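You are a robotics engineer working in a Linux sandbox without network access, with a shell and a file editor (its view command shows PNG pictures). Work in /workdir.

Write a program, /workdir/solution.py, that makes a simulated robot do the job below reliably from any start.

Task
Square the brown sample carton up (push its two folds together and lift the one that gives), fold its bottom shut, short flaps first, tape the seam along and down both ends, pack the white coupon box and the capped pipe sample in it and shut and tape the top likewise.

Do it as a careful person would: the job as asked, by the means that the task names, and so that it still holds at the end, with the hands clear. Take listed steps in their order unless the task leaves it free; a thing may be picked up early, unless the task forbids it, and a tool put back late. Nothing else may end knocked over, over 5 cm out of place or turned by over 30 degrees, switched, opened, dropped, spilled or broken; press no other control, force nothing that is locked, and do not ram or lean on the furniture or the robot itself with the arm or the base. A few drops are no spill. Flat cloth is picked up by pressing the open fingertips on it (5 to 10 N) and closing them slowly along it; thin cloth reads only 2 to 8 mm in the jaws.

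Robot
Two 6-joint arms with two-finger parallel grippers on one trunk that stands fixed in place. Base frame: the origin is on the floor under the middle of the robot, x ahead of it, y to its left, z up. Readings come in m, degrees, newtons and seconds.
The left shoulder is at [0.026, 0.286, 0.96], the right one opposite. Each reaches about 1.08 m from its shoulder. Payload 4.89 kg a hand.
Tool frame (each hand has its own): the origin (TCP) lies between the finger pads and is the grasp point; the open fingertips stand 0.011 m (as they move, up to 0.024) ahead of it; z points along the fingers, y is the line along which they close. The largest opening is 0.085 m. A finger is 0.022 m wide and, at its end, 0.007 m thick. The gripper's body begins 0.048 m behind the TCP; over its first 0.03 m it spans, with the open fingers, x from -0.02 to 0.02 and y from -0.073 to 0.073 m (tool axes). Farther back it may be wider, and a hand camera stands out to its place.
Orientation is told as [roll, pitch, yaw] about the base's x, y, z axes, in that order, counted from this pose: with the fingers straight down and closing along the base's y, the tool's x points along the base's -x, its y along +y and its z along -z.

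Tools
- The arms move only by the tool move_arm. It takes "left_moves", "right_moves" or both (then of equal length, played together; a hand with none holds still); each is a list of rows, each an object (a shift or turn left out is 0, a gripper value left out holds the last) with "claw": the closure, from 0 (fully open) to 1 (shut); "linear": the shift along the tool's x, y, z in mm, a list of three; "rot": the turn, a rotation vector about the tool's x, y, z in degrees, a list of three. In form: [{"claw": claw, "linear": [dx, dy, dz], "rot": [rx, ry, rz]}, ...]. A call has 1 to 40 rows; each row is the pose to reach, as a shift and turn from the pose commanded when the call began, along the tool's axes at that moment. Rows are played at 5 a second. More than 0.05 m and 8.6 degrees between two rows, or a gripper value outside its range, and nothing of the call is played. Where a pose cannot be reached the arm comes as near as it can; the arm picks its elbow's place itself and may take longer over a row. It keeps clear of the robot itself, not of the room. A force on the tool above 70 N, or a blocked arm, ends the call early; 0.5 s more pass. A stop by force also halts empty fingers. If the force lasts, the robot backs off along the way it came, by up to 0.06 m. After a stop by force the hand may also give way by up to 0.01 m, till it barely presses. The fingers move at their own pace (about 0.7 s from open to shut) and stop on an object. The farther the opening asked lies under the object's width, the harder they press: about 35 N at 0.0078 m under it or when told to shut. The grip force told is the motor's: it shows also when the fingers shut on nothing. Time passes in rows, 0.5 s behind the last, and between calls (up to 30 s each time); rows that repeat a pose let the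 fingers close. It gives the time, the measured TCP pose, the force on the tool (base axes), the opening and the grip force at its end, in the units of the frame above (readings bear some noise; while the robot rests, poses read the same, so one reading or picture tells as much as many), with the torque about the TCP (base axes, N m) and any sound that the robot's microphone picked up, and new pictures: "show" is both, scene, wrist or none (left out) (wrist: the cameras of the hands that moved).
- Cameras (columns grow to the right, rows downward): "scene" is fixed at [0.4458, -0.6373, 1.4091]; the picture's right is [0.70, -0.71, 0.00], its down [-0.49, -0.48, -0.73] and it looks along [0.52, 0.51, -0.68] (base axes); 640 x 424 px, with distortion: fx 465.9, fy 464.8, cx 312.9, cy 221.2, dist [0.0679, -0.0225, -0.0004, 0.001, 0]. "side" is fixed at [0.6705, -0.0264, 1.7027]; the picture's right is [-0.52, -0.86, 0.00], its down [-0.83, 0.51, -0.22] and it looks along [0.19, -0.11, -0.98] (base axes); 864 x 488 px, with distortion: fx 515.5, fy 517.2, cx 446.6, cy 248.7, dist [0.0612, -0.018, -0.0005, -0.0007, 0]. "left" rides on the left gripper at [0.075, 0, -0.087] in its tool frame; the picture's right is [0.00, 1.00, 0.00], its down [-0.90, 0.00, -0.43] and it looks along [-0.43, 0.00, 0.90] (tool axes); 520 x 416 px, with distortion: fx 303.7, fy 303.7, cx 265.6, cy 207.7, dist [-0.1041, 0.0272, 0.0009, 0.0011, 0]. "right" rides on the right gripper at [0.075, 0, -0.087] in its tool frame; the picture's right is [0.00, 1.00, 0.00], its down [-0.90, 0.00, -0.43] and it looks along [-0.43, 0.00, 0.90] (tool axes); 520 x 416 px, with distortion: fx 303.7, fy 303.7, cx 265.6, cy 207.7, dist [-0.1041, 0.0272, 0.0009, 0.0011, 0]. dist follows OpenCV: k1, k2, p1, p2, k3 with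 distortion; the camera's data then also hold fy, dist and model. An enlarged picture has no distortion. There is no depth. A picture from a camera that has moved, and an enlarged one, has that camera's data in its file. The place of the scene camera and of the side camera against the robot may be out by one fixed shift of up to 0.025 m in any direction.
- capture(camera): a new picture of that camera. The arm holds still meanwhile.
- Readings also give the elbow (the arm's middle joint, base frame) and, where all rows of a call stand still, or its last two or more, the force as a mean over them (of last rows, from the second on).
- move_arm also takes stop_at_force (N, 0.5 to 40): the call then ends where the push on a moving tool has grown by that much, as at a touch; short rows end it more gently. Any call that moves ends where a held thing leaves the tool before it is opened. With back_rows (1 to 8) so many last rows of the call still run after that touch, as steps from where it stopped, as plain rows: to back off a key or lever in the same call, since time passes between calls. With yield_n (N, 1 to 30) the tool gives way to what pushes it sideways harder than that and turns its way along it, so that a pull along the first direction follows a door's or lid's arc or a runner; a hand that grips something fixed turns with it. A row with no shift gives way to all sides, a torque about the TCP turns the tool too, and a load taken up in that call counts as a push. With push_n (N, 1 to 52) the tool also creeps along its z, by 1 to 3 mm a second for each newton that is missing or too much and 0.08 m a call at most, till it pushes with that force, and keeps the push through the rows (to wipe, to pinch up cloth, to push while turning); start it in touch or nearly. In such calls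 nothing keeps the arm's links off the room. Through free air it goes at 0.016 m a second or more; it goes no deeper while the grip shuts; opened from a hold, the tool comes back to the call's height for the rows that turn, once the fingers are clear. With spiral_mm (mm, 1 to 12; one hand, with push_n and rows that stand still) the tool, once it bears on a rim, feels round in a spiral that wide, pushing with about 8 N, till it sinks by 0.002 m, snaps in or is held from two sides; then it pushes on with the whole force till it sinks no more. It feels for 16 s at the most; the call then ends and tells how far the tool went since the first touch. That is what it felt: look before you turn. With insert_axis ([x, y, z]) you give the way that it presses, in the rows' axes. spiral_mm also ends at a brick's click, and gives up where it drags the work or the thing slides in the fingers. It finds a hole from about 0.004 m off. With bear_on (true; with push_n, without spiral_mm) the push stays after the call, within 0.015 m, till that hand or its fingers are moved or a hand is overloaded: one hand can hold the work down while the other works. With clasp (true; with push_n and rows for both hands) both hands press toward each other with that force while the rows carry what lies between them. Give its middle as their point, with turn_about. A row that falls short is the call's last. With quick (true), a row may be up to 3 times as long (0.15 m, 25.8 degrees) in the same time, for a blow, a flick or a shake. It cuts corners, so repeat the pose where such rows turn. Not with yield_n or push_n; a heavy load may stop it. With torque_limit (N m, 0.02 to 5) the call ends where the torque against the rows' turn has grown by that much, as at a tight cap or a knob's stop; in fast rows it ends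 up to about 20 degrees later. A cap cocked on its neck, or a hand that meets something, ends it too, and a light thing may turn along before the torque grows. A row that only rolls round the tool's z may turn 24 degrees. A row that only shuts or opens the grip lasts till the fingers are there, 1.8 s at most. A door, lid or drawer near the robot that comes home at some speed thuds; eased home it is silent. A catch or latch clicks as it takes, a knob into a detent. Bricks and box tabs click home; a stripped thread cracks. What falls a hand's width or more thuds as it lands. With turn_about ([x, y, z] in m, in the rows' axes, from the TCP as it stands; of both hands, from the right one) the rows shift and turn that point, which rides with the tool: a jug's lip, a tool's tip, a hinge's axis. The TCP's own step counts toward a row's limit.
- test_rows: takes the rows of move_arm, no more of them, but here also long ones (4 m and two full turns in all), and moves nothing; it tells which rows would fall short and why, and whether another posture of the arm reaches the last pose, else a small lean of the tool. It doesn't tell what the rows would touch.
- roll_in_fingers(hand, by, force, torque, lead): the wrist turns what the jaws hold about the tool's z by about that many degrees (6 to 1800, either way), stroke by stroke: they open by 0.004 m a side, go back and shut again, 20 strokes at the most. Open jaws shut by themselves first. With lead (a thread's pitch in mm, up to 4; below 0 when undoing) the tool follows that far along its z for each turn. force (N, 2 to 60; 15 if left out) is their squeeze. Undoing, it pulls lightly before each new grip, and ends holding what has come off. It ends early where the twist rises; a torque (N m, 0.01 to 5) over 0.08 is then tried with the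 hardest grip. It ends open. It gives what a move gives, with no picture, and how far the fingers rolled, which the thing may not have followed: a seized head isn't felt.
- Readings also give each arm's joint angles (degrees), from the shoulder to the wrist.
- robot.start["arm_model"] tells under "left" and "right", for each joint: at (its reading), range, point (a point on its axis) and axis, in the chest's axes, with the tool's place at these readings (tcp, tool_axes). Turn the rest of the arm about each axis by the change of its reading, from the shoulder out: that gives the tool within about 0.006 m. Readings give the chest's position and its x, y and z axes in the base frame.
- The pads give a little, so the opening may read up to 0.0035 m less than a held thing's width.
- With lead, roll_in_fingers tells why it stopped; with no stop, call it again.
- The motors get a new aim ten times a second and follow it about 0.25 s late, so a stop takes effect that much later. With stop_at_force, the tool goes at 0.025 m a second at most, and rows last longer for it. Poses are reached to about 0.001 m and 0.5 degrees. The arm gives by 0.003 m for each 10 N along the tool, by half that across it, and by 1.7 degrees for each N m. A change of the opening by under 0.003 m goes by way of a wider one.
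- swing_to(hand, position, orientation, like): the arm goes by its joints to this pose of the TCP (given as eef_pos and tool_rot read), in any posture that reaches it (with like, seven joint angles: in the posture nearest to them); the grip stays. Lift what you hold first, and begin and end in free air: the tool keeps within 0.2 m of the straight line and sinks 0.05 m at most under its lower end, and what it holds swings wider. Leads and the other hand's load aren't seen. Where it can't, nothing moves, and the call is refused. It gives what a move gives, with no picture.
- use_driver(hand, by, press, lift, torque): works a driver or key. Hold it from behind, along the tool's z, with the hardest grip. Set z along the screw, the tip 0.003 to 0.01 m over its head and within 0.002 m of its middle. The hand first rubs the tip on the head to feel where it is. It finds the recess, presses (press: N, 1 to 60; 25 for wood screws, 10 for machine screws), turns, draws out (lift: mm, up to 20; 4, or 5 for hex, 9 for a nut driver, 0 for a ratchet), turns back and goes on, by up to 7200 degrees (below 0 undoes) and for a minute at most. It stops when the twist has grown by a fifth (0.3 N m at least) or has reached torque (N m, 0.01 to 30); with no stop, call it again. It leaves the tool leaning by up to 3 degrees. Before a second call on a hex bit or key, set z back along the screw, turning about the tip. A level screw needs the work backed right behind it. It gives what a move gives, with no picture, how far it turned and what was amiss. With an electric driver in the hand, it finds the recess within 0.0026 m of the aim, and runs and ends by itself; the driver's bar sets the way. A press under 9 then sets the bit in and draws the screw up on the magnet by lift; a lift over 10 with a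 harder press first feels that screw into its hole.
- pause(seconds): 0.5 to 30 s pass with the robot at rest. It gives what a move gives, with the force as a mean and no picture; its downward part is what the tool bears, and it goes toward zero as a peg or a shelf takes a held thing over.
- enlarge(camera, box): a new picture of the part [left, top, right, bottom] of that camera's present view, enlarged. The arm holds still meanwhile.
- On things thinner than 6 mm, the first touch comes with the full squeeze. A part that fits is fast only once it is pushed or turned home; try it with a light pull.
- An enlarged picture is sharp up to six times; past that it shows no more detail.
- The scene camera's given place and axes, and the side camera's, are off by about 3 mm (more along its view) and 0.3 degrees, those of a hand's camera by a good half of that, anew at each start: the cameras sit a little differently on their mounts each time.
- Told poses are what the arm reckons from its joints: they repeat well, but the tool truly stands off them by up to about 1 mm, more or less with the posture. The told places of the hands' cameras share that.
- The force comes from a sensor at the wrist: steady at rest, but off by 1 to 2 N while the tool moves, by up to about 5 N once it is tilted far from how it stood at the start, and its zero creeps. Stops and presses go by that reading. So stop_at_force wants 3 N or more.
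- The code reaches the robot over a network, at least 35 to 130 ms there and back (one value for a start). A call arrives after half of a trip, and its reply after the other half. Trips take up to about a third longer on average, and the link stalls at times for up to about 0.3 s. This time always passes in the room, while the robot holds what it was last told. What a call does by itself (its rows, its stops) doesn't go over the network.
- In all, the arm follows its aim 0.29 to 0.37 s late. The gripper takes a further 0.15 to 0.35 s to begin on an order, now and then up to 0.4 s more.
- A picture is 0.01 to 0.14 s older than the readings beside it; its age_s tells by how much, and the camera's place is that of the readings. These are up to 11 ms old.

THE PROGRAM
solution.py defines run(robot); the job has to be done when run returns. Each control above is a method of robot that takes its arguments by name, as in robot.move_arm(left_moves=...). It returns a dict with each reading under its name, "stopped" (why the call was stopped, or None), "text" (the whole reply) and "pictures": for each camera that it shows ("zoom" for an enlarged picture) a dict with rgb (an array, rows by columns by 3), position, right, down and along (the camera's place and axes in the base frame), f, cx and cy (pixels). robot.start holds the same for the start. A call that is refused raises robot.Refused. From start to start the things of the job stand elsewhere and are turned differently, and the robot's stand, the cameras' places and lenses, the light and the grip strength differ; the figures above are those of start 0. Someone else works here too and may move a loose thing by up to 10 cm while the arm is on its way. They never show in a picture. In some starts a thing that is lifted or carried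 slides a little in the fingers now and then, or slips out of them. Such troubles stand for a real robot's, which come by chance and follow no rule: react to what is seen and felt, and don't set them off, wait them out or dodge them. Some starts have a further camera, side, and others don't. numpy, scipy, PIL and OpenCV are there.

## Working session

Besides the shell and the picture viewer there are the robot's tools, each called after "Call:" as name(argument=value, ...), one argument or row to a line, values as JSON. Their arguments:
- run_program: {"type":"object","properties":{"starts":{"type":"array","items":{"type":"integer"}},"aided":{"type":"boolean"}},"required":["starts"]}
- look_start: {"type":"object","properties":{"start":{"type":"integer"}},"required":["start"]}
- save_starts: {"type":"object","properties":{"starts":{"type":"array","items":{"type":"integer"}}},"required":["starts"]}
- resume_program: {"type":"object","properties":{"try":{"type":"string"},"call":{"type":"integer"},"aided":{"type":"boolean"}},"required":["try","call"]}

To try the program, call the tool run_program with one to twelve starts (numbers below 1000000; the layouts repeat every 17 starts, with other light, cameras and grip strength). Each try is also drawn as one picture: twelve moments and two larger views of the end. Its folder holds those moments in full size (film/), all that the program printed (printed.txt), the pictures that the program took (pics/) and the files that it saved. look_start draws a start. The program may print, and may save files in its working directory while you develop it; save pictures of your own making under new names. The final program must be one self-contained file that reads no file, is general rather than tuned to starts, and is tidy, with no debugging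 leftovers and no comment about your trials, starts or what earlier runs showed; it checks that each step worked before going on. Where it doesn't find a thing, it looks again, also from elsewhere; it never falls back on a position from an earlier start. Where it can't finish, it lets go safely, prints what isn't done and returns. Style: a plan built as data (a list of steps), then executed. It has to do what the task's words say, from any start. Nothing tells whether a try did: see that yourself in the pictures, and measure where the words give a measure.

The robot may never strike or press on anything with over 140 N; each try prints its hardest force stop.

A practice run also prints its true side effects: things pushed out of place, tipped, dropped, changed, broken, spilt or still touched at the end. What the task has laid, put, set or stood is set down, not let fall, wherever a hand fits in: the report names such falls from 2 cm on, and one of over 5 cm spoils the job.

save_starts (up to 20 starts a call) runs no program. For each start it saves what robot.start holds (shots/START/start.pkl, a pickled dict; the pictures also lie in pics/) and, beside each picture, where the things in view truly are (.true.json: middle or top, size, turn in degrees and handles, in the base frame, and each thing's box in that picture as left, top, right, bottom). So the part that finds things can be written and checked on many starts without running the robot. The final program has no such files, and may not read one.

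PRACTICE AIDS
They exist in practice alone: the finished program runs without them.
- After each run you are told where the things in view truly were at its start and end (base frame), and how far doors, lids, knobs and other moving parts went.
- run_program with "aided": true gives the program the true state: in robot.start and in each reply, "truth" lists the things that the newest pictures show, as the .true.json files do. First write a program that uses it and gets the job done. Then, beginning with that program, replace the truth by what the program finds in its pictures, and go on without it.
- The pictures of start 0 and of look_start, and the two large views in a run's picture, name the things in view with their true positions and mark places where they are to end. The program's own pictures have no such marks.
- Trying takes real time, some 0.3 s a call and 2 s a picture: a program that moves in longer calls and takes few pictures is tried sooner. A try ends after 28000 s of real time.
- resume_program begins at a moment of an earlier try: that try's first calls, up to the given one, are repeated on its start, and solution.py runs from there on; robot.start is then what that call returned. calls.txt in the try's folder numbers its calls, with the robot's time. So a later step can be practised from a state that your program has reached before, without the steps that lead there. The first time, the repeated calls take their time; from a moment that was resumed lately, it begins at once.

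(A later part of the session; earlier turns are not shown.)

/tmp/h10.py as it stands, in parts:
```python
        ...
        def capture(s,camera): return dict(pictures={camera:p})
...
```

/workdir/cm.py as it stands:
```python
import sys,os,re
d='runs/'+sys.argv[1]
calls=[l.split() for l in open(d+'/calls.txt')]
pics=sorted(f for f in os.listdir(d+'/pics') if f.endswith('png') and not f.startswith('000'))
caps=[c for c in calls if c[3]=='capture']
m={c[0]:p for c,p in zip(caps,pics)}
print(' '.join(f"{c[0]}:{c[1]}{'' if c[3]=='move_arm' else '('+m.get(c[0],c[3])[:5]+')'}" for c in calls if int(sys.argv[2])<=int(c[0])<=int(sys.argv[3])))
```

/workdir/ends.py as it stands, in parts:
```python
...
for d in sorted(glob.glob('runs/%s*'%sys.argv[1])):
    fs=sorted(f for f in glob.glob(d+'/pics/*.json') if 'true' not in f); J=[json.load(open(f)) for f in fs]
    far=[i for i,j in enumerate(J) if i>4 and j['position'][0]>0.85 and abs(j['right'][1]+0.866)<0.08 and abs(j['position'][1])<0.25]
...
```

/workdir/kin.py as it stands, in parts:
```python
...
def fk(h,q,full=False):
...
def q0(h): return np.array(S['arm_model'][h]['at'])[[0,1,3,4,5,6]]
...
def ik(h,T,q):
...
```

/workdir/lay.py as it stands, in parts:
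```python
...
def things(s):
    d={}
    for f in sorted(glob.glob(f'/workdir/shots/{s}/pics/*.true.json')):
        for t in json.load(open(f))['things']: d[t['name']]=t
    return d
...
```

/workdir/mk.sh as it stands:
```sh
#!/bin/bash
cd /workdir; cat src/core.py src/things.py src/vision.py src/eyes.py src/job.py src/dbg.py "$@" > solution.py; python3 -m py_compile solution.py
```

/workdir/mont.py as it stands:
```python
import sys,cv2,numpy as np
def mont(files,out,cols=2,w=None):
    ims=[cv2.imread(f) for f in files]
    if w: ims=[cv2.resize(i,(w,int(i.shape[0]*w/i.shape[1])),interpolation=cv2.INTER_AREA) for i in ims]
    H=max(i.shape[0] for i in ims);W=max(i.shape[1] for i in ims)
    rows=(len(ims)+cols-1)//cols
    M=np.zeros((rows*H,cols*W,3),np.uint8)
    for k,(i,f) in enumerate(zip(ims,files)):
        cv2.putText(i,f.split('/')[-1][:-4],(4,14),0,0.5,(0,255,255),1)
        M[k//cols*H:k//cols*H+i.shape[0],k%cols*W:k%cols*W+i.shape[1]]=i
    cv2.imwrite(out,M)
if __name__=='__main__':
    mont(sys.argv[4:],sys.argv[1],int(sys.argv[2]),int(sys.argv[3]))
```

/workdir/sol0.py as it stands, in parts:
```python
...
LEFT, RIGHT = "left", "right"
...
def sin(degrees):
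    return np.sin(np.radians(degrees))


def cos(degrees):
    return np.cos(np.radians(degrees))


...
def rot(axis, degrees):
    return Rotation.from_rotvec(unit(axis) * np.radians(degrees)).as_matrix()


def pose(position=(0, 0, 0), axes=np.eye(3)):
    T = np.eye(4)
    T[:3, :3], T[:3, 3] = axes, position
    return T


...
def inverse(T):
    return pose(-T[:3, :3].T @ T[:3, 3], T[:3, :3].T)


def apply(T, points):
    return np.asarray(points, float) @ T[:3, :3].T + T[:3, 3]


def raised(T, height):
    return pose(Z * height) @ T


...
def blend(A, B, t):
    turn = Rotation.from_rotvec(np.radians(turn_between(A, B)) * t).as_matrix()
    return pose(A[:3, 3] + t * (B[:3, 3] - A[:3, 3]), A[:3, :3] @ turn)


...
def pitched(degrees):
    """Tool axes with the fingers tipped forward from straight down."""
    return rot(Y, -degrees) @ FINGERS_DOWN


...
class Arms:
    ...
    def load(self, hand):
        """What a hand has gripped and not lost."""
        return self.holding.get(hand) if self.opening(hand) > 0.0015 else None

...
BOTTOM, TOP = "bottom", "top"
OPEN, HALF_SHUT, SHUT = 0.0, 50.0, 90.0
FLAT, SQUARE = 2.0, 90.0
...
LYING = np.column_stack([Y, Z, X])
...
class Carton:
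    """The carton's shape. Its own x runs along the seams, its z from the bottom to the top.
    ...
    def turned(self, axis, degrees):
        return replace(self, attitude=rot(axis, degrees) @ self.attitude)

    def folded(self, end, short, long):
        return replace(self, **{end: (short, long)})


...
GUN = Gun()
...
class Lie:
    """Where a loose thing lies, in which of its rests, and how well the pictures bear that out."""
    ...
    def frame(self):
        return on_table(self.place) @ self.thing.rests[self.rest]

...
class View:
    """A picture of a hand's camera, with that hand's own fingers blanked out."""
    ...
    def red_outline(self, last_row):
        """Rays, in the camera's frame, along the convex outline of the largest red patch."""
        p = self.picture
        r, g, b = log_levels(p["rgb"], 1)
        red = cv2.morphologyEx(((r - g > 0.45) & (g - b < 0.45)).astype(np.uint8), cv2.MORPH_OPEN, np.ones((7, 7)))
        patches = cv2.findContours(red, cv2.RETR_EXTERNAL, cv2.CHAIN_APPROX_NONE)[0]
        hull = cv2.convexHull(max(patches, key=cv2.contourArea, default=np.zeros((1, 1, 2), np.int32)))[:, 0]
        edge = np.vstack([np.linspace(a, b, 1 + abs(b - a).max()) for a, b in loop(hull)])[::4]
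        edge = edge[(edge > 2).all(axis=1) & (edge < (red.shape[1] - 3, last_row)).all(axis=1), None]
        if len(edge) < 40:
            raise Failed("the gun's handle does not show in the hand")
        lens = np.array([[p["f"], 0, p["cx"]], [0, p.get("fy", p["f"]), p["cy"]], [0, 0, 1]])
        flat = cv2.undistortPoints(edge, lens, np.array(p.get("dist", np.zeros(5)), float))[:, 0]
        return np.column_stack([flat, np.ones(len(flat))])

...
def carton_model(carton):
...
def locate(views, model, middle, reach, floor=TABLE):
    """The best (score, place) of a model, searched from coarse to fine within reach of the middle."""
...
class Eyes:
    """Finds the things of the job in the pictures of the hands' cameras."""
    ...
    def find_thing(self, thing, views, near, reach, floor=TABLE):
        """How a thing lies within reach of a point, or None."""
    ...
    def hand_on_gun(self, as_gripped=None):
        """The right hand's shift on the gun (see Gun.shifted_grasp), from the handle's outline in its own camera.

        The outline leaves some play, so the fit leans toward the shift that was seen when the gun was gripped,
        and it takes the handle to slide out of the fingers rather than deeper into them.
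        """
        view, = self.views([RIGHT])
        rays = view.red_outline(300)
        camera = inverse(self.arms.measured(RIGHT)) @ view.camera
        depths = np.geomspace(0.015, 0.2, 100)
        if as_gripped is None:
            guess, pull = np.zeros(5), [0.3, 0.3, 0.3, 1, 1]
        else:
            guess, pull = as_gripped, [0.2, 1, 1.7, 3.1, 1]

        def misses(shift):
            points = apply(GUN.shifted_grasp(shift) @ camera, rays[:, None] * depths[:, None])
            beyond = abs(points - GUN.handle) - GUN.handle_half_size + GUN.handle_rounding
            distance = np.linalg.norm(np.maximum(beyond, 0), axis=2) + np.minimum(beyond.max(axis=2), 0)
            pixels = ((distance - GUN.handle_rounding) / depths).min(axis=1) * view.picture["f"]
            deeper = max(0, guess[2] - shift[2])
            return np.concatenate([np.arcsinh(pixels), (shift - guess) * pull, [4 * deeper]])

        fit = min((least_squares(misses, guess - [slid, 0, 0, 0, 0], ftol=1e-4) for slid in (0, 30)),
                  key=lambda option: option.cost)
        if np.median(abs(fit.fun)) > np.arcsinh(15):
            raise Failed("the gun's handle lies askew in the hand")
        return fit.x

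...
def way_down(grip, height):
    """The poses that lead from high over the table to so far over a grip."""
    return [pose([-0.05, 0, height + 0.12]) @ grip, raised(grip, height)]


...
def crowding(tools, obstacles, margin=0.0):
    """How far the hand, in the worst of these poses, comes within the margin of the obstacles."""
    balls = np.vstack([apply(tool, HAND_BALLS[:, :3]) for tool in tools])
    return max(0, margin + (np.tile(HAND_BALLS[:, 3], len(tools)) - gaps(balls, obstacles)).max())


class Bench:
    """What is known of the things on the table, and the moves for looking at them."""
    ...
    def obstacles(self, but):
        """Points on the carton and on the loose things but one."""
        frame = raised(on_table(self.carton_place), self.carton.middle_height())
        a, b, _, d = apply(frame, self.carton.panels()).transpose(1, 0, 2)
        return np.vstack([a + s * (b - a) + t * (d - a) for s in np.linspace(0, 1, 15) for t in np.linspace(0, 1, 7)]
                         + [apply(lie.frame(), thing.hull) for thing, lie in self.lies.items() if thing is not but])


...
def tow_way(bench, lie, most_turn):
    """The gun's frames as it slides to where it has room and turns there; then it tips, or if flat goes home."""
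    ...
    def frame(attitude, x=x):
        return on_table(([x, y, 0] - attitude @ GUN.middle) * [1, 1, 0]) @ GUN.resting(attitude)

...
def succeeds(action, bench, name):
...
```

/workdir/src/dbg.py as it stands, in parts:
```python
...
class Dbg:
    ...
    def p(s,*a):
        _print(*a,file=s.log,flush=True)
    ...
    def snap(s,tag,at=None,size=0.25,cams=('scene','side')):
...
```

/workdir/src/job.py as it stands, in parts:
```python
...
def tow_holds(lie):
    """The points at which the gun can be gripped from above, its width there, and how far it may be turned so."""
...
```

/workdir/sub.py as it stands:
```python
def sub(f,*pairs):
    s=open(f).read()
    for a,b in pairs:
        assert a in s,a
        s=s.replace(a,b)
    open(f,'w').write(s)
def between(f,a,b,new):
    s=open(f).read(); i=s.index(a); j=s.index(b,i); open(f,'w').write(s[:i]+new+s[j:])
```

View /workdir/v/a.png

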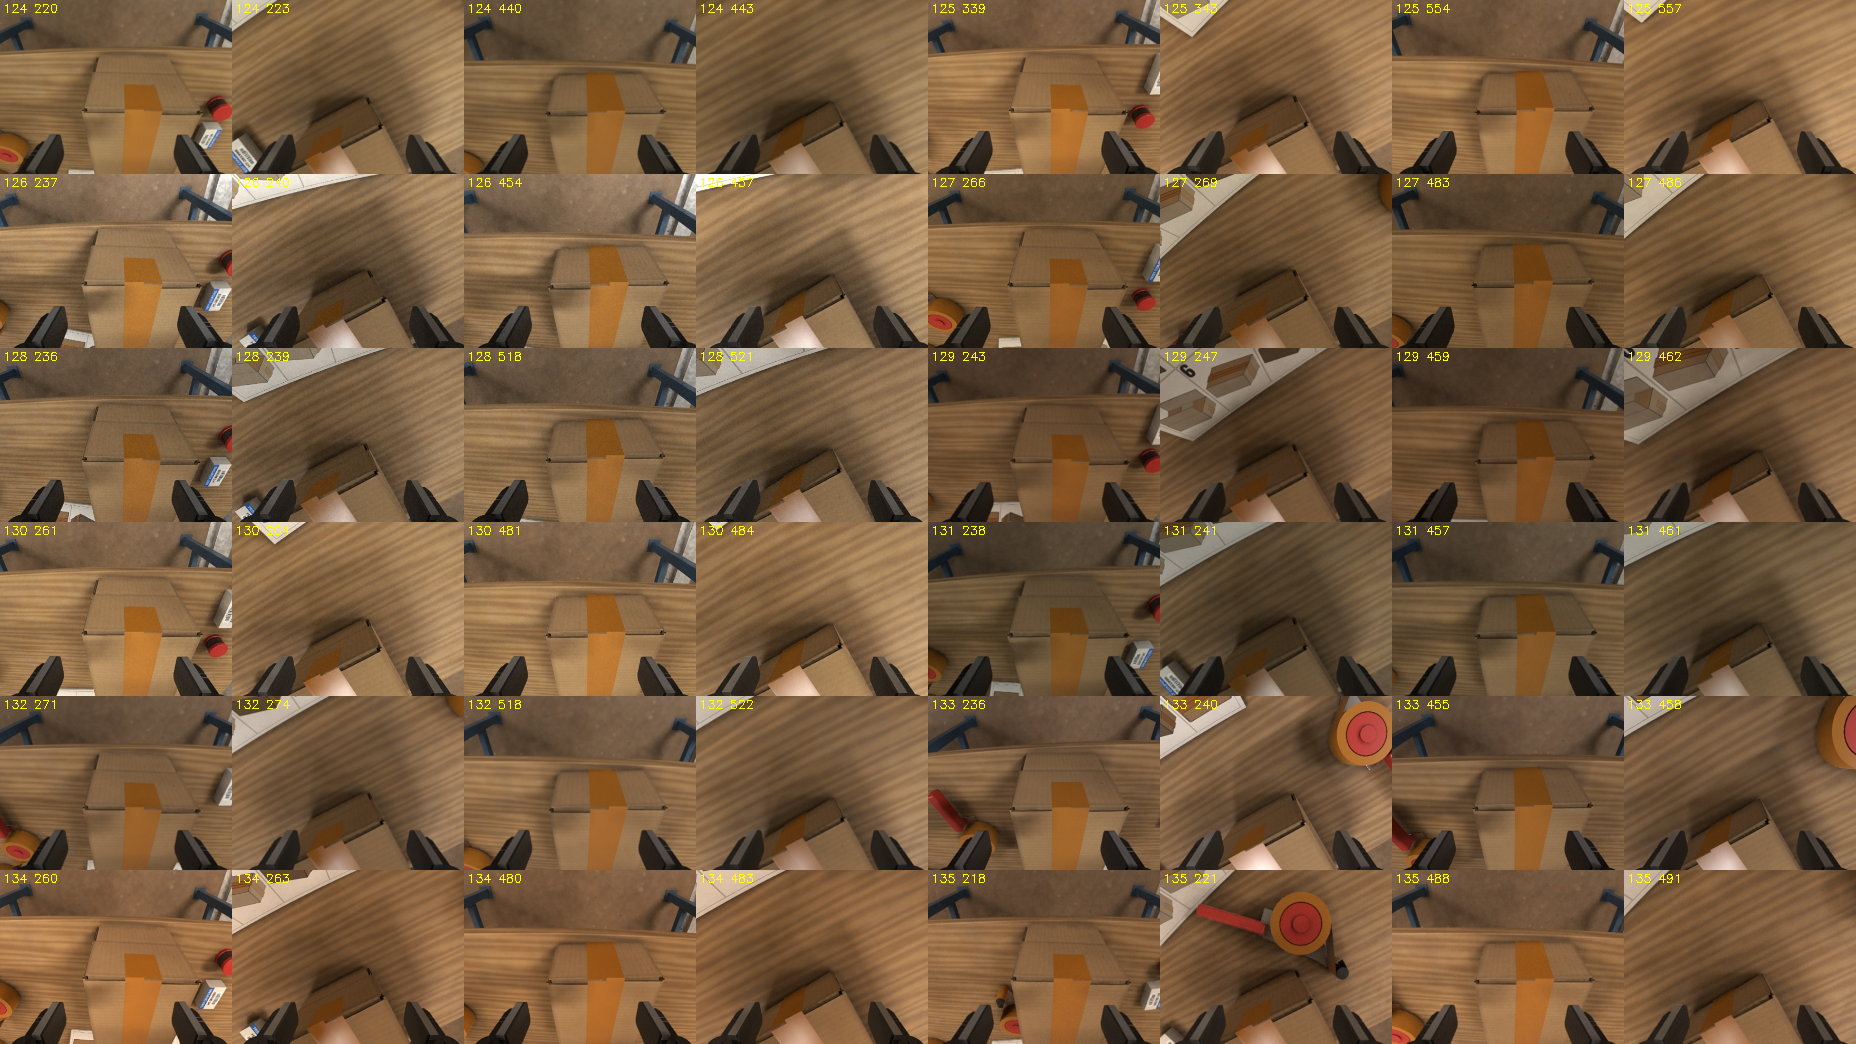

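```bash
cd /workdir; for s in 127 129 132 134 130; do python3 cm.py 060_start$s 5 34; done; python3 cm.py 060_start125 112 200
```

```text
5:7.5 6:9.7 7:9.7(008_r) 8:13.4 9:15.4 10:15.4(012_l) 11:17.6 12:18.9 13:19.0(016_l) 14:20.0(test_) 15:23.6 16:23.6(019_l) 17:24.7(test_) 18:25.6 19:29.2 20:31.7 21:34.1 22:36.2 23:37.2 24:40.2 25:41.1 26:43.7 27:44.6 28:46.6 29:46.7(036_l) 30:47.4(037_l) 31:49.4 32:51.7 33:51.8(041_l) 34:52.7(042_l)
5:6.1 6:8.1 7:8.2(008_r) 8:11.4 9:13.2 10:13.3(012_l) 11:15.3 12:16.6 13:16.6(016_l) 14:17.7(test_) 15:21.4 16:21.4(019_l) 17:22.8(test_) 18:23.6 19:27.1 20:29.6 21:31.8 22:34.0 23:34.8 24:37.9 25:38.7 26:41.2 27:42.1 28:44.1 29:44.2(036_l) 30:45.0(037_l) 31:46.9 32:48.9 33:49.0(041_l) 34:49.7(042_l)
5:7.6 6:9.7 7:9.8(008_r) 8:13.6 9:15.5 10:15.6(012_l) 11:17.6 12:18.9 13:19.0(016_l) 14:20.1(test_) 15:22.6 16:22.6(019_l) 17:23.7(test_) 18:24.6 19:28.1 20:30.6 21:32.8 22:34.9 23:35.8 24:37.9 25:38.8 26:41.4 27:42.3 28:44.2 29:44.3(036_l) 30:45.0(037_l) 31:46.9 32:49.1 33:49.1(041_l) 34:50.1(042_l)
5:7.3 6:9.5 7:9.6(008_r) 8:12.8 9:14.8 10:14.9(012_l) 11:16.9 12:18.3 13:18.5(016_l) 14:19.5(test_) 15:23.7 16:23.9(020_l) 17:25.2(test_) 18:26.1 19:29.8 20:32.1 21:34.5 22:36.7 23:37.7 24:41.3 25:42.3 26:44.9 27:45.9 28:47.9 29:48.0(037_l) 30:49.1(038_l) 31:51.2 32:53.2 33:53.3(042_l) 34:54.5(043_l)
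5:6.5 6:8.6 7:8.7(008_r) 8:12.5 9:14.4 10:14.4(012_l) 11:16.4 12:17.7 13:17.8(016_l) 14:18.9(test_) 15:21.8 16:21.9(019_l) 17:23.1(test_) 18:24.0 19:27.5 20:29.6 21:30.5 22:33.3 23:34.2 24:36.7 25:37.6 26:39.5 27:39.5(033_l) 28:40.4(034_l) 29:42.2 30:44.1 31:44.2(038_l) 32:45.0(039_l) 33:45.9(test_) 34:48.6
112:250.9(142_r) 113:256.8 114:256.9(144_r) 115:260.6 116:264.0 117:265.3 118:269.7 119:269.7(150_r) 120:272.8 121:273.7 122:276.4 123:279.3 124:291.2 125:293.3 126:295.4 127:296.3 128:299.4 129:300.3 130:301.6 131:301.7(164_l) 132:302.5(165_r) 133:304.7 134:307.6 135:307.6(169_r) 136:308.5(170_r) 137:321.0 138:323.1 139:323.2(173_r) 140:324.8 141:327.6 142:327.6(177_r) 143:329.2 144:331.4 145:331.4(180_r) 146:354.1(test_) 147:359.2 148:361.1 149:366.6 150:369.1 151:382.2 152:384.1 153:386.2 154:388.8 155:390.5 156:393.2 157:393.3(194_l) 158:394.1(195_r) 159:396.0 160:398.9 161:399.0(198_r) 162:399.8(199_r) 163:411.8 164:413.7 165:413.7(203_r) 166:415.4 167:418.1 168:418.1(206_r) 169:419.8 170:421.9 171:422.0(209_r) 172:451.9(test_) 173:455.0 174:460.5 175:462.9 176:471.7 177:474.2 178:476.3 179:478.8 180:480.7 181:483.8 182:483.9(222_l) 183:484.8(223_r) 184:486.9 185:489.9 186:489.9(226_r) 187:490.7(227_r) 188:506.1 189:508.1 190:508.1(231_r) 191:509.9 192:512.6 193:512.7(234_r) 194:514.5 195:516.6 196:516.7(237_r) 197:546.7(test_) 198:549.4 199:555.0 200:557.1
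```

```bash
cd /workdir && r=runs/060_start; python3 mont.py v/a.png 4 400 ${r}127/pics/019_left.png ${r}127/pics/036_left.png ${r}129/pics/019_left.png ${r}129/pics/036_left.png ${r}130/pics/019_left.png ${r}130/pics/033_left.png ${r}132/pics/174_left.png ${r}132/pics/175_right.png ${r}125/pics/150_right.png ${r}125/pics/165_right.png ${r}125/pics/180_right.png $(ls ${r}135/pics/21[0-6]_right.png | tail -1)
```

```text
(no output)
```

View /workdir/v/a.png

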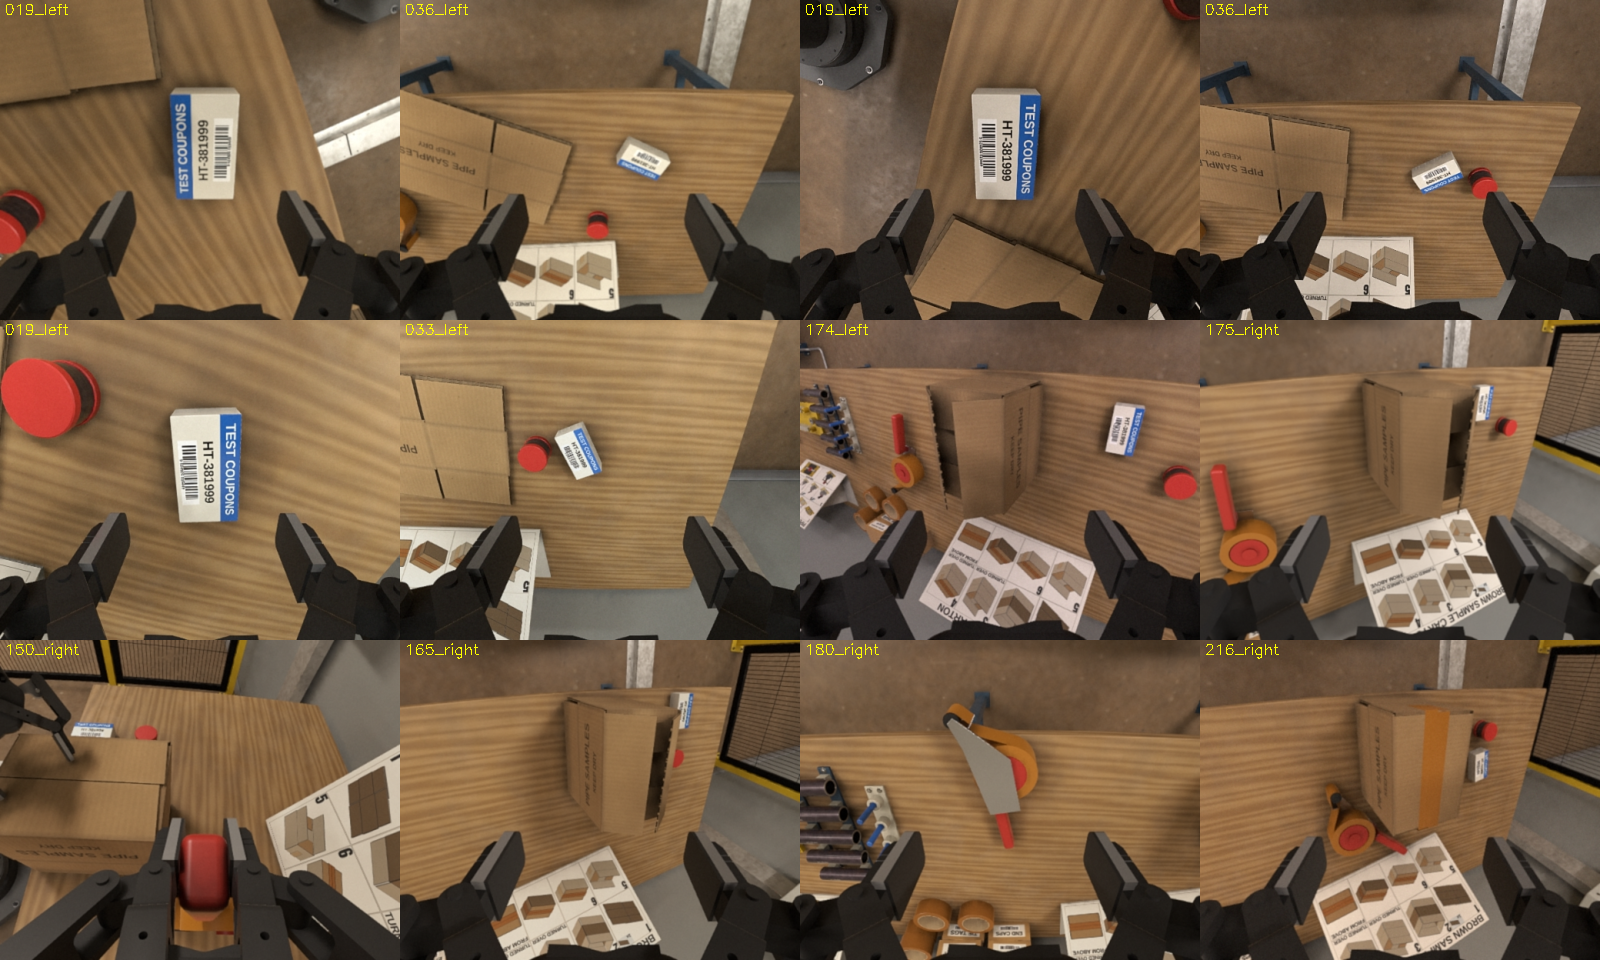

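```bash
cd /workdir
cat src/{core,things,vision,eyes,job}.py > sol0.py; cat runs/060_start132/pics/174_left.json | head -c 700; echo; cat > pv.py <<'E'
import json,cv2,numpy as np
def view(S,f,opening=0.085):
    j=json.load(open(f[:-3]+'json')); j['rgb']=cv2.imread(f)[...,::-1].copy(); j.setdefault('f',j.get('fx'))
    cam=S.pose(j['position'],np.column_stack([j[k] for k in('right','down','along')]))
    a=np.radians(25.5); mount=S.pose([0.075,0,-0.087],np.array([[0,1,0],[-np.cos(a),0,-np.sin(a)],[-np.sin(a),0,np.cos(a)]]).T)
    tool=cam@S.inverse(mount); v=S.View(j,tool,opening); v.tool=tool; return v
E
cat > t11.py <<'E'
import sol0 as S,pv
from sol0 import *
np.set_printoptions(precision=3,suppress=True)
d='runs/060_start132/pics/'
base=replace(Carton(LYING),corner=SQUARE).turned(Y,90).turned(Z,-90)
for a,b in (('150_left','151_right'),('174_left','175_right')):
    vs=[pv.view(S,d+n+'.png') for n in (a,b)]
    for ang in (SHUT,HALF_SHUT,47,44,40): print(a,ang,locate(vs,carton_model(base.folded(BOTTOM,SHUT,ang)),(0.725,-0.05,0),(0.11,0.11,25)))
E
python3 t11.py
```

```text
{"position": [0.5523, 0.1875, 1.2313], "right": [0.0003, 0.8847, -0.4663], "down": [0.8637, 0.2348, 0.4461], "along": [0.504, -0.4028, -0.764], "f": 303.7, "cx": 265.6, "cy": 207.7, "fy": 303.7, "dist": [-0.1041, 0.0272, 0.0009, 0.0011, 0], "model": "radial", "age_s": 0.038}
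150_left 90.0 (np.float64(0.20714904260888767), array([ 0.724, -0.055, -0.554]))
150_left 50.0 (np.float64(0.1993291869806822), array([ 0.726, -0.054, -1.663]))
150_left 47 (np.float64(0.23667791768475316), array([ 0.725, -0.054, -1.109]))
150_left 44 (np.float64(0.22631677139745743), array([ 0.725, -0.054, -1.109]))
150_left 40 (np.float64(0.16008953794149197), array([ 0.725, -0.054, -1.109]))
174_left 90.0 (np.float64(0.21109295623560734), array([ 0.725, -0.055,  0.   ]))
174_left 50.0 (np.float64(0.20121951010706524), array([ 0.727, -0.053, -1.663]))
174_left 47 (np.float64(0.23506873397048555), array([ 0.726, -0.054, -1.109]))
174_left 44 (np.float64(0.22696496535635513), array([ 0.725, -0.054, -1.109]))
174_left 40 (np.float64(0.161315327329249), array([ 0.726, -0.053, -1.109]))
```

```bash
cd /workdir && nproc && cat > t11.py <<'E'
import sol0 as S,pv,glob,json,sys
from sol0 import *
from multiprocessing import Pool
cv2.setNumThreads(1)
np.set_printoptions(precision=2,suppress=True)
bot=replace(Carton(LYING),corner=SQUARE).turned(Y,90).turned(Z,-90)
top=bot.folded(BOTTOM,SHUT,SHUT).turned(Y,180)
def one(d):
    fs=sorted(f for f in glob.glob(d+'/pics/*.json') if 'true' not in f); J=[json.load(open(f)) for f in fs]
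    pairs=[i for i in range(4,len(fs)-1) if 'left' in fs[i] and 'right' in fs[i+1] and abs(J[i]['right'][2]+.466)<.02]
    held=[i for i in range(4,len(fs)) if 'right' in fs[i] and J[i]['position'][2]<0.83]
    far=[i for i,j in enumerate(J) if i>4 and j['position'][0]>0.85 and abs(j['right'][1]+0.866)<0.08 and abs(j['position'][1])<0.25]
    out=d[-3:]
    for c,end,h,f in ((bot,BOTTOM,held[0],far[0]),(top,TOP,held[-1],far[-1])):
        for k in (h,f):
            i=max(p for p in pairs if p<k); vs=[pv.view(S,fs[n][:-4]+'png') for n in (i,i+1)]
            out+=' '+str(np.array([locate(vs,carton_model(c.folded(end,SHUT,a)),(0.725,-0.05,0),(0.04,0.04,8))[0] for a in (SHUT,50,48,46)]))
    return out
print('\n'.join(Pool(4).map(one,sorted(glob.glob('runs/060*')))))
E
OMP_NUM_THREADS=1 python3 t11.py
```

```text
2
124 [0.22 0.23 0.27 0.28] [0.35 0.17 0.17 0.19] [0.13 0.26 0.28 0.26] [0.36 0.14 0.14 0.14]
125 [0.21 0.19 0.21 0.22] [0.28 0.13 0.14 0.14] [0.1  0.21 0.22 0.2 ] [0.34 0.11 0.12 0.12]
126 [0.18 0.2  0.22 0.22] [0.22 0.12 0.13 0.13] [0.11 0.15 0.18 0.2 ] [0.31 0.09 0.1  0.11]
127 [0.2  0.3  0.29 0.28] [0.32 0.18 0.18 0.2 ] [0.11 0.26 0.26 0.23] [0.31 0.11 0.12 0.12]
128 [0.2  0.26 0.28 0.27] [0.32 0.15 0.15 0.18] [0.13 0.24 0.27 0.26] [0.37 0.13 0.14 0.15]
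129 [0.17 0.23 0.25 0.22] [0.3  0.16 0.16 0.17] [0.13 0.24 0.26 0.24] [0.37 0.13 0.14 0.14]
130 [0.24 0.22 0.25 0.27] [0.33 0.15 0.14 0.16] [0.13 0.26 0.27 0.23] [0.36 0.14 0.14 0.14]
131 [0.2  0.17 0.19 0.19] [0.19 0.1  0.12 0.12] [0.12 0.15 0.16 0.19] [0.3 0.1 0.1 0.1]
132 [0.21 0.2  0.23 0.25] [0.28 0.12 0.11 0.13] [0.1  0.22 0.23 0.22] [0.34 0.12 0.13 0.13]
133 [0.17 0.27 0.29 0.27] [0.35 0.16 0.16 0.16] [0.19 0.3  0.3  0.28] [0.37 0.2  0.21 0.2 ]
134 [0.19 0.25 0.28 0.27] [0.33 0.18 0.19 0.21] [0.13 0.27 0.29 0.28] [0.36 0.13 0.14 0.15]
135 [0.21 0.28 0.32 0.3 ] [0.32 0.17 0.16 0.18] [0.13 0.26 0.28 0.26] [0.34 0.14 0.14 0.14]
```

```bash
cd /workdir && cat > t12.py <<'E'
import sys,re
src=open('sol0.py').read().replace('len(edge) < 40','print(len(edge)) or len(edge) < 20').replace('for slid in (0, 30)','for slid in (0, 30, 60, 90)').replace("if np.median(abs(fit.fun)) > np.arcsinh(15)","if print('med',np.sinh(np.median(abs(fit.fun))))")
import types; S=types.ModuleType('s'); sys.modules['s']=S; exec(src,S.__dict__)
import pv,numpy as np
np.set_printoptions(precision=1,suppress=True)
class A:
    def measured(s,h): return s.v.tool
class E(S.Eyes):
    def views(s,h): return [s.arms.v]
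a=A(); e=E(None,a); d='runs/060_start125/pics/'
a.v=pv.view(S,d+'142_right.png',.022); cal=e.hand_on_gun(); print(cal)
for n in (144,150): a.v=pv.view(S,d+'%d_right.png'%n,.022); print(e.hand_on_gun(cal)-cal, a.v.tool[:3,3]*1000)
E
python3 t12.py; r=runs/060_start; python3 cm.py 060_start135 150 175;  python3 mont.py v/a.png 4 400 ${r}125/pics/14[24]_right.png ${r}125/pics/150_right.png $(ls ${r}135/pics/{19,20}?_right.png | tail -1)
```

```text
155
med 0.23437956004311952
[-4.2  0.2  2.1  1.6 -0.1]
154
med 0.33223846577149385
[-0.3 -0.4  0.2  0.7 -0.1] [ 854.5 -470.7  985. ]
39
med 1.4778855283386996
[-91.4   0.4  -0.8   0.   -0. ] [ 864.3 -188.  1066.3]
150:326.3 151:328.5 152:329.9 153:331.2 154:332.5 155:334.0 156:335.6 157:337.1 158:338.8 159:340.3 160:341.6 161:343.6 162:347.4 163:348.2 164:349.6 165:353.1 166:353.2(203_r) 167:356.9 168:357.8 169:358.7 170:360.0 171:360.9 172:364.4 173:365.4 174:366.7 175:366.8(213_l)ls: cannot access 'runs/060_start135/pics/19?_right.png': No such file or directory
```

View /workdir/v/a.png

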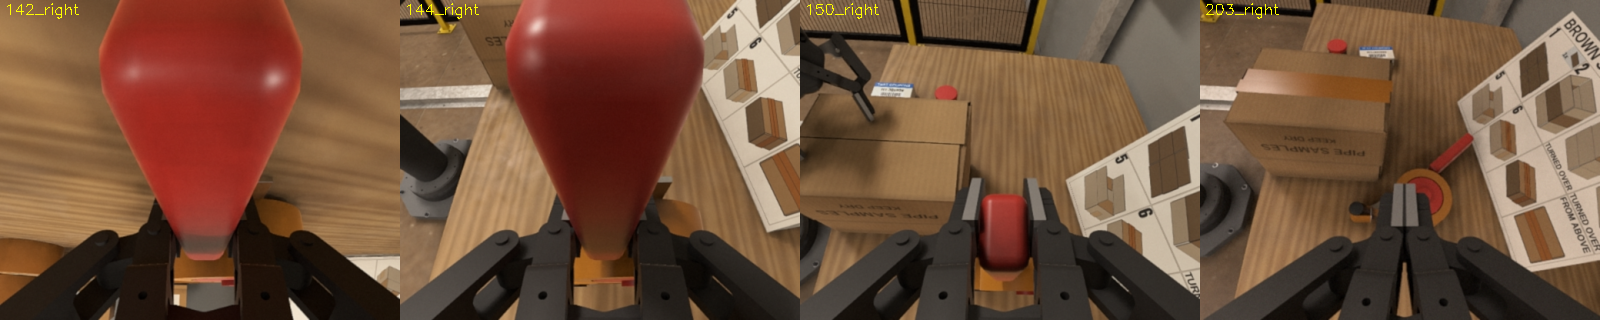

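```bash
cd /workdir && python3 - <<'E'
from sub import *
sub('src/things.py',('0.0, 50.0, 90.0','0.0, 47.0, 90.0'))
sub('src/vision.py',('len(edge) < 40','len(edge) < 25'))
sub('src/eyes.py',('for slid in (0, 30))','for slid in (0, 30, 75))'))
E
cat src/{core,things,vision,eyes,job}.py > sol0.py; python3 t12.py | tail -1
python3 - <<'E'
import sol0 as S,pv
e=S.Eyes(None,None); print(e.find_thing(S.GUN,[pv.view(S,'runs/060_start125/pics/008_right.png')],(0.78,-0.5),0.3).place)
E
cat > exp/p125.py <<'E'
def PRELUDE(bench,R):
    bench.arms.holding={RIGHT:GUN}; bench.spot[1]=bench.taping_spot[1]=-0.05
    bench.carton=replace(Carton(LYING),corner=SQUARE).turned(Y,90).turned(Z,-90).folded(BOTTOM,SHUT,HALF_SHUT)
    bench.carton_place=bench.taping_spot.copy(); bench.gun_home=np.array([0.733,-0.62,17.]); bench.as_gripped=np.array([-4.2,.2,2.1,1.6,-.1])
    bench.lies[GUN]=Lie(GUN,0,bench.gun_home)
    move=bench.arms.move
    def move2(w,*a,**k):
        r=move(w,*a,**k)
        if RIGHT in w:
            R.capture(camera='scene'); R.snap('m',cams=('left',)); t=R.truth.get('red tape gun'); R.p('>>',t['centre'],t['yaw'],t['tilt'],t['handles'][0])
        return r
    bench.arms.move=move2
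    succeeds(check_gun_grasp,bench,'grasp'); succeeds(let_go,bench,'let go')
    return 99
E
./mk.sh exp/debug.py exp/p125.py
```

```text
[-88.    0.3  -0.5  -0.   -0. ] [ 864.3 -188.  1066.3]
[ 0.731      -0.618      16.73558659]
```

Call:
resume_program(
  try="060_start125",
  call=118,
  aided=true,
)

```text
start 125: the program ran to its end; ended at 306 s after 24 calls; force stops 0; side effects: none; picture: runs/061_start125/film.png
truly, at the start (base frame, m): white coupon box middle [0.94, 0.062, 0.756], turned -16.0 degrees; brown sample carton inside top [0.767, -0.114, 0.818], turned -117.0 degrees; capped pipe sample middle [0.783, 0.182, 0.762], turned -20.0 degrees; brown sample carton back wall middle [0.739, -0.268, 0.751], turned to 178.0 degrees (shut 90.0, open 0.0); brown sample carton back bottom flap middle [0.659, -0.228, 0.751], turned to 0.0 degrees (shut 90.0, open 0.0); brown sample carton back top flap middle [0.818, -0.308, 0.751], turned to 0.0 degrees (shut 90.0, open 0.0); brown sample carton front bottom flap middle [0.727, -0.094, 0.742], turned to 0.0 degrees (shut 90.0, open 0.0); brown sample carton left wall middle [0.822, -0.103, 0.748], turned to 2.0 degrees (shut 90.0, open 0.0); brown sample carton left bottom flap middle [0.746, -0.064, 0.748], turned to 0.0 degrees (shut 90.0, open 0.0); brown sample carton front top flap middle [0.886, -0.174, 0.742], turned to 0.0 degrees (shut 90.0, open 0.0); brown sample carton left top flap middle [0.898, -0.141, 0.748], turned to 0.0 degrees (shut 90.0, open 0.0); red tape gun middle [0.818, -0.575, 0.769], turned 17.0 degrees
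truly, at the end (base frame, m): brown sample carton middle [0.733, 0.03, 0.866], turned 179.0 degrees; white coupon box middle [0.656, 0.194, 0.756], turned 0.0 degrees; brown sample carton inside top [0.731, -0.047, 0.911], turned 179.0 degrees; capped pipe sample middle [0.783, 0.182, 0.762], turned -20.0 degrees; brown sample carton front bottom flap middle [0.732, 0.0, 0.94], turned to 52.9 degrees (shut 90.0, open 0.0); brown sample carton back bottom flap middle [0.723, -0.093, 0.94], turned to 52.9 degrees (shut 90.0, open 0.0); brown sample carton right bottom flap middle [0.654, -0.046, 0.912], turned to 92.0 degrees (shut 90.0, open 0.0); brown sample carton back wall middle [0.722, -0.123, 0.866], turned to 92.6 degrees (shut 90.0, open 0.0); brown sample carton right wall middle [0.616, -0.044, 0.866], turned to 87.4 degrees (shut 90.0, open 0.0); brown sample carton left bottom flap middle [0.801, -0.047, 0.912], turned to 91.2 degrees (shut 90.0, open 0.0); brown sample carton left wall middle [0.839, -0.05, 0.866], turned to 87.4 degrees (shut 90.0, open 0.0); brown sample carton front top flap middle [0.733, 0.029, 0.778], turned to 1.4 degrees (shut 90.0, open 0.0); brown sample carton back top flap middle [0.722, -0.123, 0.778], turned to -0.0 degrees (shut 90.0, open 0.0); brown sample carton right top flap middle [0.616, -0.044, 0.782], turned to -0.1 degrees (shut 90.0, open 0.0)
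truly, parts that move: brown sample carton back wall turns from 90 (shut) to 0 (open) degrees: 178 at the start, 45 to 178 on the way, 92.6 at the end; brown sample carton back bottom flap turns from 90 (shut) to 0 (open) degrees: 0 at the start, 0 to 90.4 on the way, 52.9 at the end; brown sample carton back top flap turns from 90 (shut) to 0 (open) degrees: 0 at the start, -0.1 to 1 on the way, -0 at the end; brown sample carton front bottom flap turns from 90 (shut) to 0 (open) degrees: 0 at the start, -0.5 to 90.4 on the way, 52.9 at the end; brown sample carton left wall turns from 90 (shut) to 0 (open) degrees: 2 at the start, 2 to 135 on the way, 87.4 at the end; brown sample carton left bottom flap turns from 90 (shut) to 0 (open) degrees: 0 at the start, -2.6 to 168.3 on the way, 91.2 at the end; brown sample carton front top flap turns from 90 (shut) to 0 (open) degrees: 0 at the start, 0 to 2.6 on the way, 1.4 at the end; brown sample carton left top flap turns from 90 (shut) to 0 (open) degrees: 0 at the start, 0 to 0 on the way, 0 at the end
("Trouble at 'grasp': the tape gun has slipped in the fingers",)
('DONE',)
```

```bash
cd /workdir; d=$(dirname $(find runs/061_start125 -name log.txt)); sed 's/W=87.*//' $d/log.txt | grep -v snap | cut -c1-170; python3 mont.py v/a.png 3 480 $(ls $d/s*_m_left.png | tail -3)
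```

```text
  look1 grasp [-88.  -1.  -0.] e [3. 8.]
!! Trouble at 'grasp': the tape gun has slipped in the fingers
#2  L[676,-45,1028] F[-0.8,1.5,-2.0] o85.2 R[864,-189,1067] F[1.0,1.3,-5.8] o22.0 
>> [0.9, -0.195, 0.929] 3.0 91 [0.87, -0.195, 1.019]
#5  L[676,-45,1028] F[-1.0,1.6,-2.1] o85.2 R[864,-188,1067] F[0.8,1.4,-6.3] o22.0 
#6  L[637,149,1149] F[-1.1,0.8,-1.2] o85.2 R[864,-188,1067] F[0.7,0.9,-6.7] o22.0 
#7  R[854,-470,1074] F[0.7,1.4,-6.5] o22.0 
>> [0.873, -0.476, 0.928] 30.0 90 [0.855, -0.477, 1.022]
#10  R[690,-635,771] F[0.5,0.2,-0.5] o22.0 
>> [0.825, -0.576, 0.773] 17.0 2 [0.74, -0.619, 0.777]
#13  R[690,-635,770] F[-0.1,0.3,0.6] o56.0 
>> [0.824, -0.577, 0.769] 17.0 0 [0.739, -0.62, 0.769]
#16  R[690,-634,1040] F[-0.2,0.0,0.0] o56.0 
>> [0.824, -0.577, 0.769] 17.0 0 [0.739, -0.62, 0.769]
#19  R[690,-634,1041] F[-0.6,-0.2,0.1] o56.0 
>> [0.824, -0.577, 0.769] 17.0 0 [0.739, -0.62, 0.769]
#22  R[634,-250,1159] F[0.5,0.4,-1.9] o85.2 
>> [0.824, -0.577, 0.769] 17.0 0 [0.739, -0.62, 0.769]
!! DONE
```

View /workdir/v/a.png

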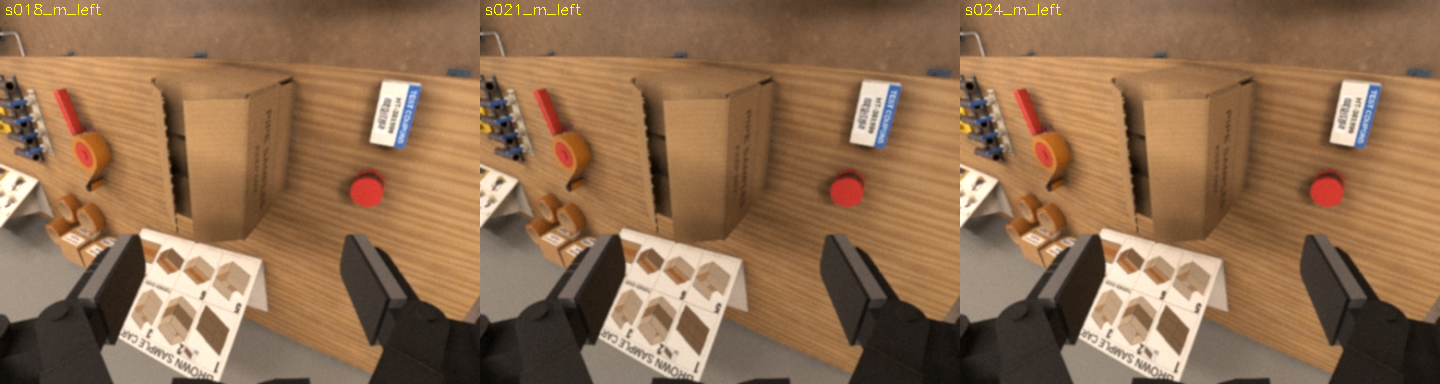

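```bash
cd /workdir
cat > t10.py <<'E'
from sol0 import *
import kin
np.set_printoptions(precision=2,suppress=True)
b=Bench.__new__(Bench); b.gun_home=np.array([0.735,-0.4,0]); b.lies={}
b.carton=replace(Carton(LYING),corner=SQUARE).turned(Y,90).turned(Z,-90).folded(BOTTOM,SHUT,HALF_SHUT)
for rest,c,yaw,cp in((0,(0.902,-0.081),-121,(0.72,-0.038,0)),(3,(0.963,-0.044),-116,(0.693,-0.046,-9)),(3,(0.963,-0.044),-116,(0.725,-0.05,0)),(0,(0.768,-0.183),-149,(0.725,-0.038,0)),(0,(0.809,-0.141),-150,(0.722,-0.028,7))):
    b.carton_place=np.array(cp); l=Lie(GUN,rest,np.array([0,0,yaw])); lie=Lie(GUN,rest,np.array([*(c-apply(l.frame(),GUN.middle)[:2]),yaw]))
    others,gun=b.obstacles(GUN),apply(lie.frame(),GUN.hull); print('case',rest,c,yaw); out=[]
    for point,width,mt in tow_holds(lie)[2:]:
        shifts=[f@inverse(lie.frame()) for f in tow_way(b,lie,0)][:2]
        for (ax,ay),pitch,flip in itertools.product(((0,0),(0,15),(20,0),(0,30),(35,15),(45,0),(0,-15)),(15,0,-20),(0,180)):
            grip=pose(point,rot(X,ax)@rot(Y,-ay)@rot(Z,yaw)@pitched(pitch)@rot(Z,flip)); poses=[s@grip for s in shifts]
            cr=crowding([raised(grip,.05),grip,*poses],others,.012)+crowding([grip],gun)
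            if cr>0.05: continue
            q=kin.q0('right');A=kin.fk('right',q);w=0
            for T in [*way_down(grip,.12),grip,*poses]:
                for t in np.linspace(0,1,7): q,e,_=kin.ik('right',blend(A,T,t),q); w=max(w,e)
                A=T
                if w>.002: break
            if w<.002: out.append((round(cr,3),round(width,3),ax,ay,pitch,flip))
    print([tuple(map(float,o)) for o in sorted(out)[:7]])
E
python3 t10.py
```

```text
case 0 (0.902, -0.081) -121
[(0.0, 0.022, 35.0, 15.0, 15.0, 0.0), (0.0, 0.022, 45.0, 0.0, 0.0, 0.0), (0.0, 0.022, 45.0, 0.0, 0.0, 180.0), (0.003, 0.022, 20.0, 0.0, -20.0, 0.0), (0.005, 0.022, 20.0, 0.0, -20.0, 180.0), (0.005, 0.022, 45.0, 0.0, -20.0, 0.0), (0.006, 0.022, 0.0, 0.0, -20.0, 0.0)]
case 3 (0.963, -0.044) -116
[(0.0, 0.054, 0.0, 0.0, -20.0, 0.0), (0.0, 0.054, 0.0, 15.0, 0.0, 0.0), (0.0, 0.054, 0.0, 30.0, 0.0, 0.0), (0.0, 0.054, 0.0, 30.0, 15.0, 0.0), (0.0, 0.054, 0.0, 30.0, 15.0, 180.0), (0.0, 0.054, 35.0, 15.0, 15.0, 0.0), (0.002, 0.054, 0.0, 0.0, -20.0, 180.0)]
case 3 (0.963, -0.044) -116
[(0.0, 0.054, 0.0, 0.0, -20.0, 0.0), (0.0, 0.054, 0.0, 15.0, 0.0, 0.0), (0.0, 0.054, 35.0, 15.0, 15.0, 0.0), (0.002, 0.054, 0.0, 0.0, -20.0, 180.0), (0.003, 0.054, 35.0, 15.0, 15.0, 180.0), (0.011, 0.054, 0.0, 15.0, 0.0, 180.0), (0.012, 0.054, 0.0, 30.0, 15.0, 0.0)]
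case 0 (0.768, -0.183) -149
[(0.012, 0.022, 45.0, 0.0, 0.0, 0.0), (0.012, 0.022, 45.0, 0.0, 0.0, 180.0), (0.016, 0.022, 45.0, 0.0, 15.0, 0.0), (0.016, 0.022, 45.0, 0.0, 15.0, 180.0), (0.018, 0.022, 45.0, 0.0, -20.0, 0.0), (0.018, 0.022, 45.0, 0.0, -20.0, 180.0), (0.023, 0.022, 0.0, -15.0, -20.0, 0.0)]
case 0 (0.809, -0.141) -150
[(0.022, 0.022, 20.0, 0.0, -20.0, 0.0), (0.022, 0.022, 20.0, 0.0, -20.0, 180.0), (0.024, 0.022, 35.0, 15.0, 0.0, 0.0), (0.024, 0.022, 35.0, 15.0, 0.0, 180.0), (0.026, 0.022, 45.0, 0.0, 0.0, 0.0), (0.026, 0.022, 45.0, 0.0, 0.0, 180.0), (0.027, 0.022, 35.0, 15.0, 15.0, 0.0)]
```

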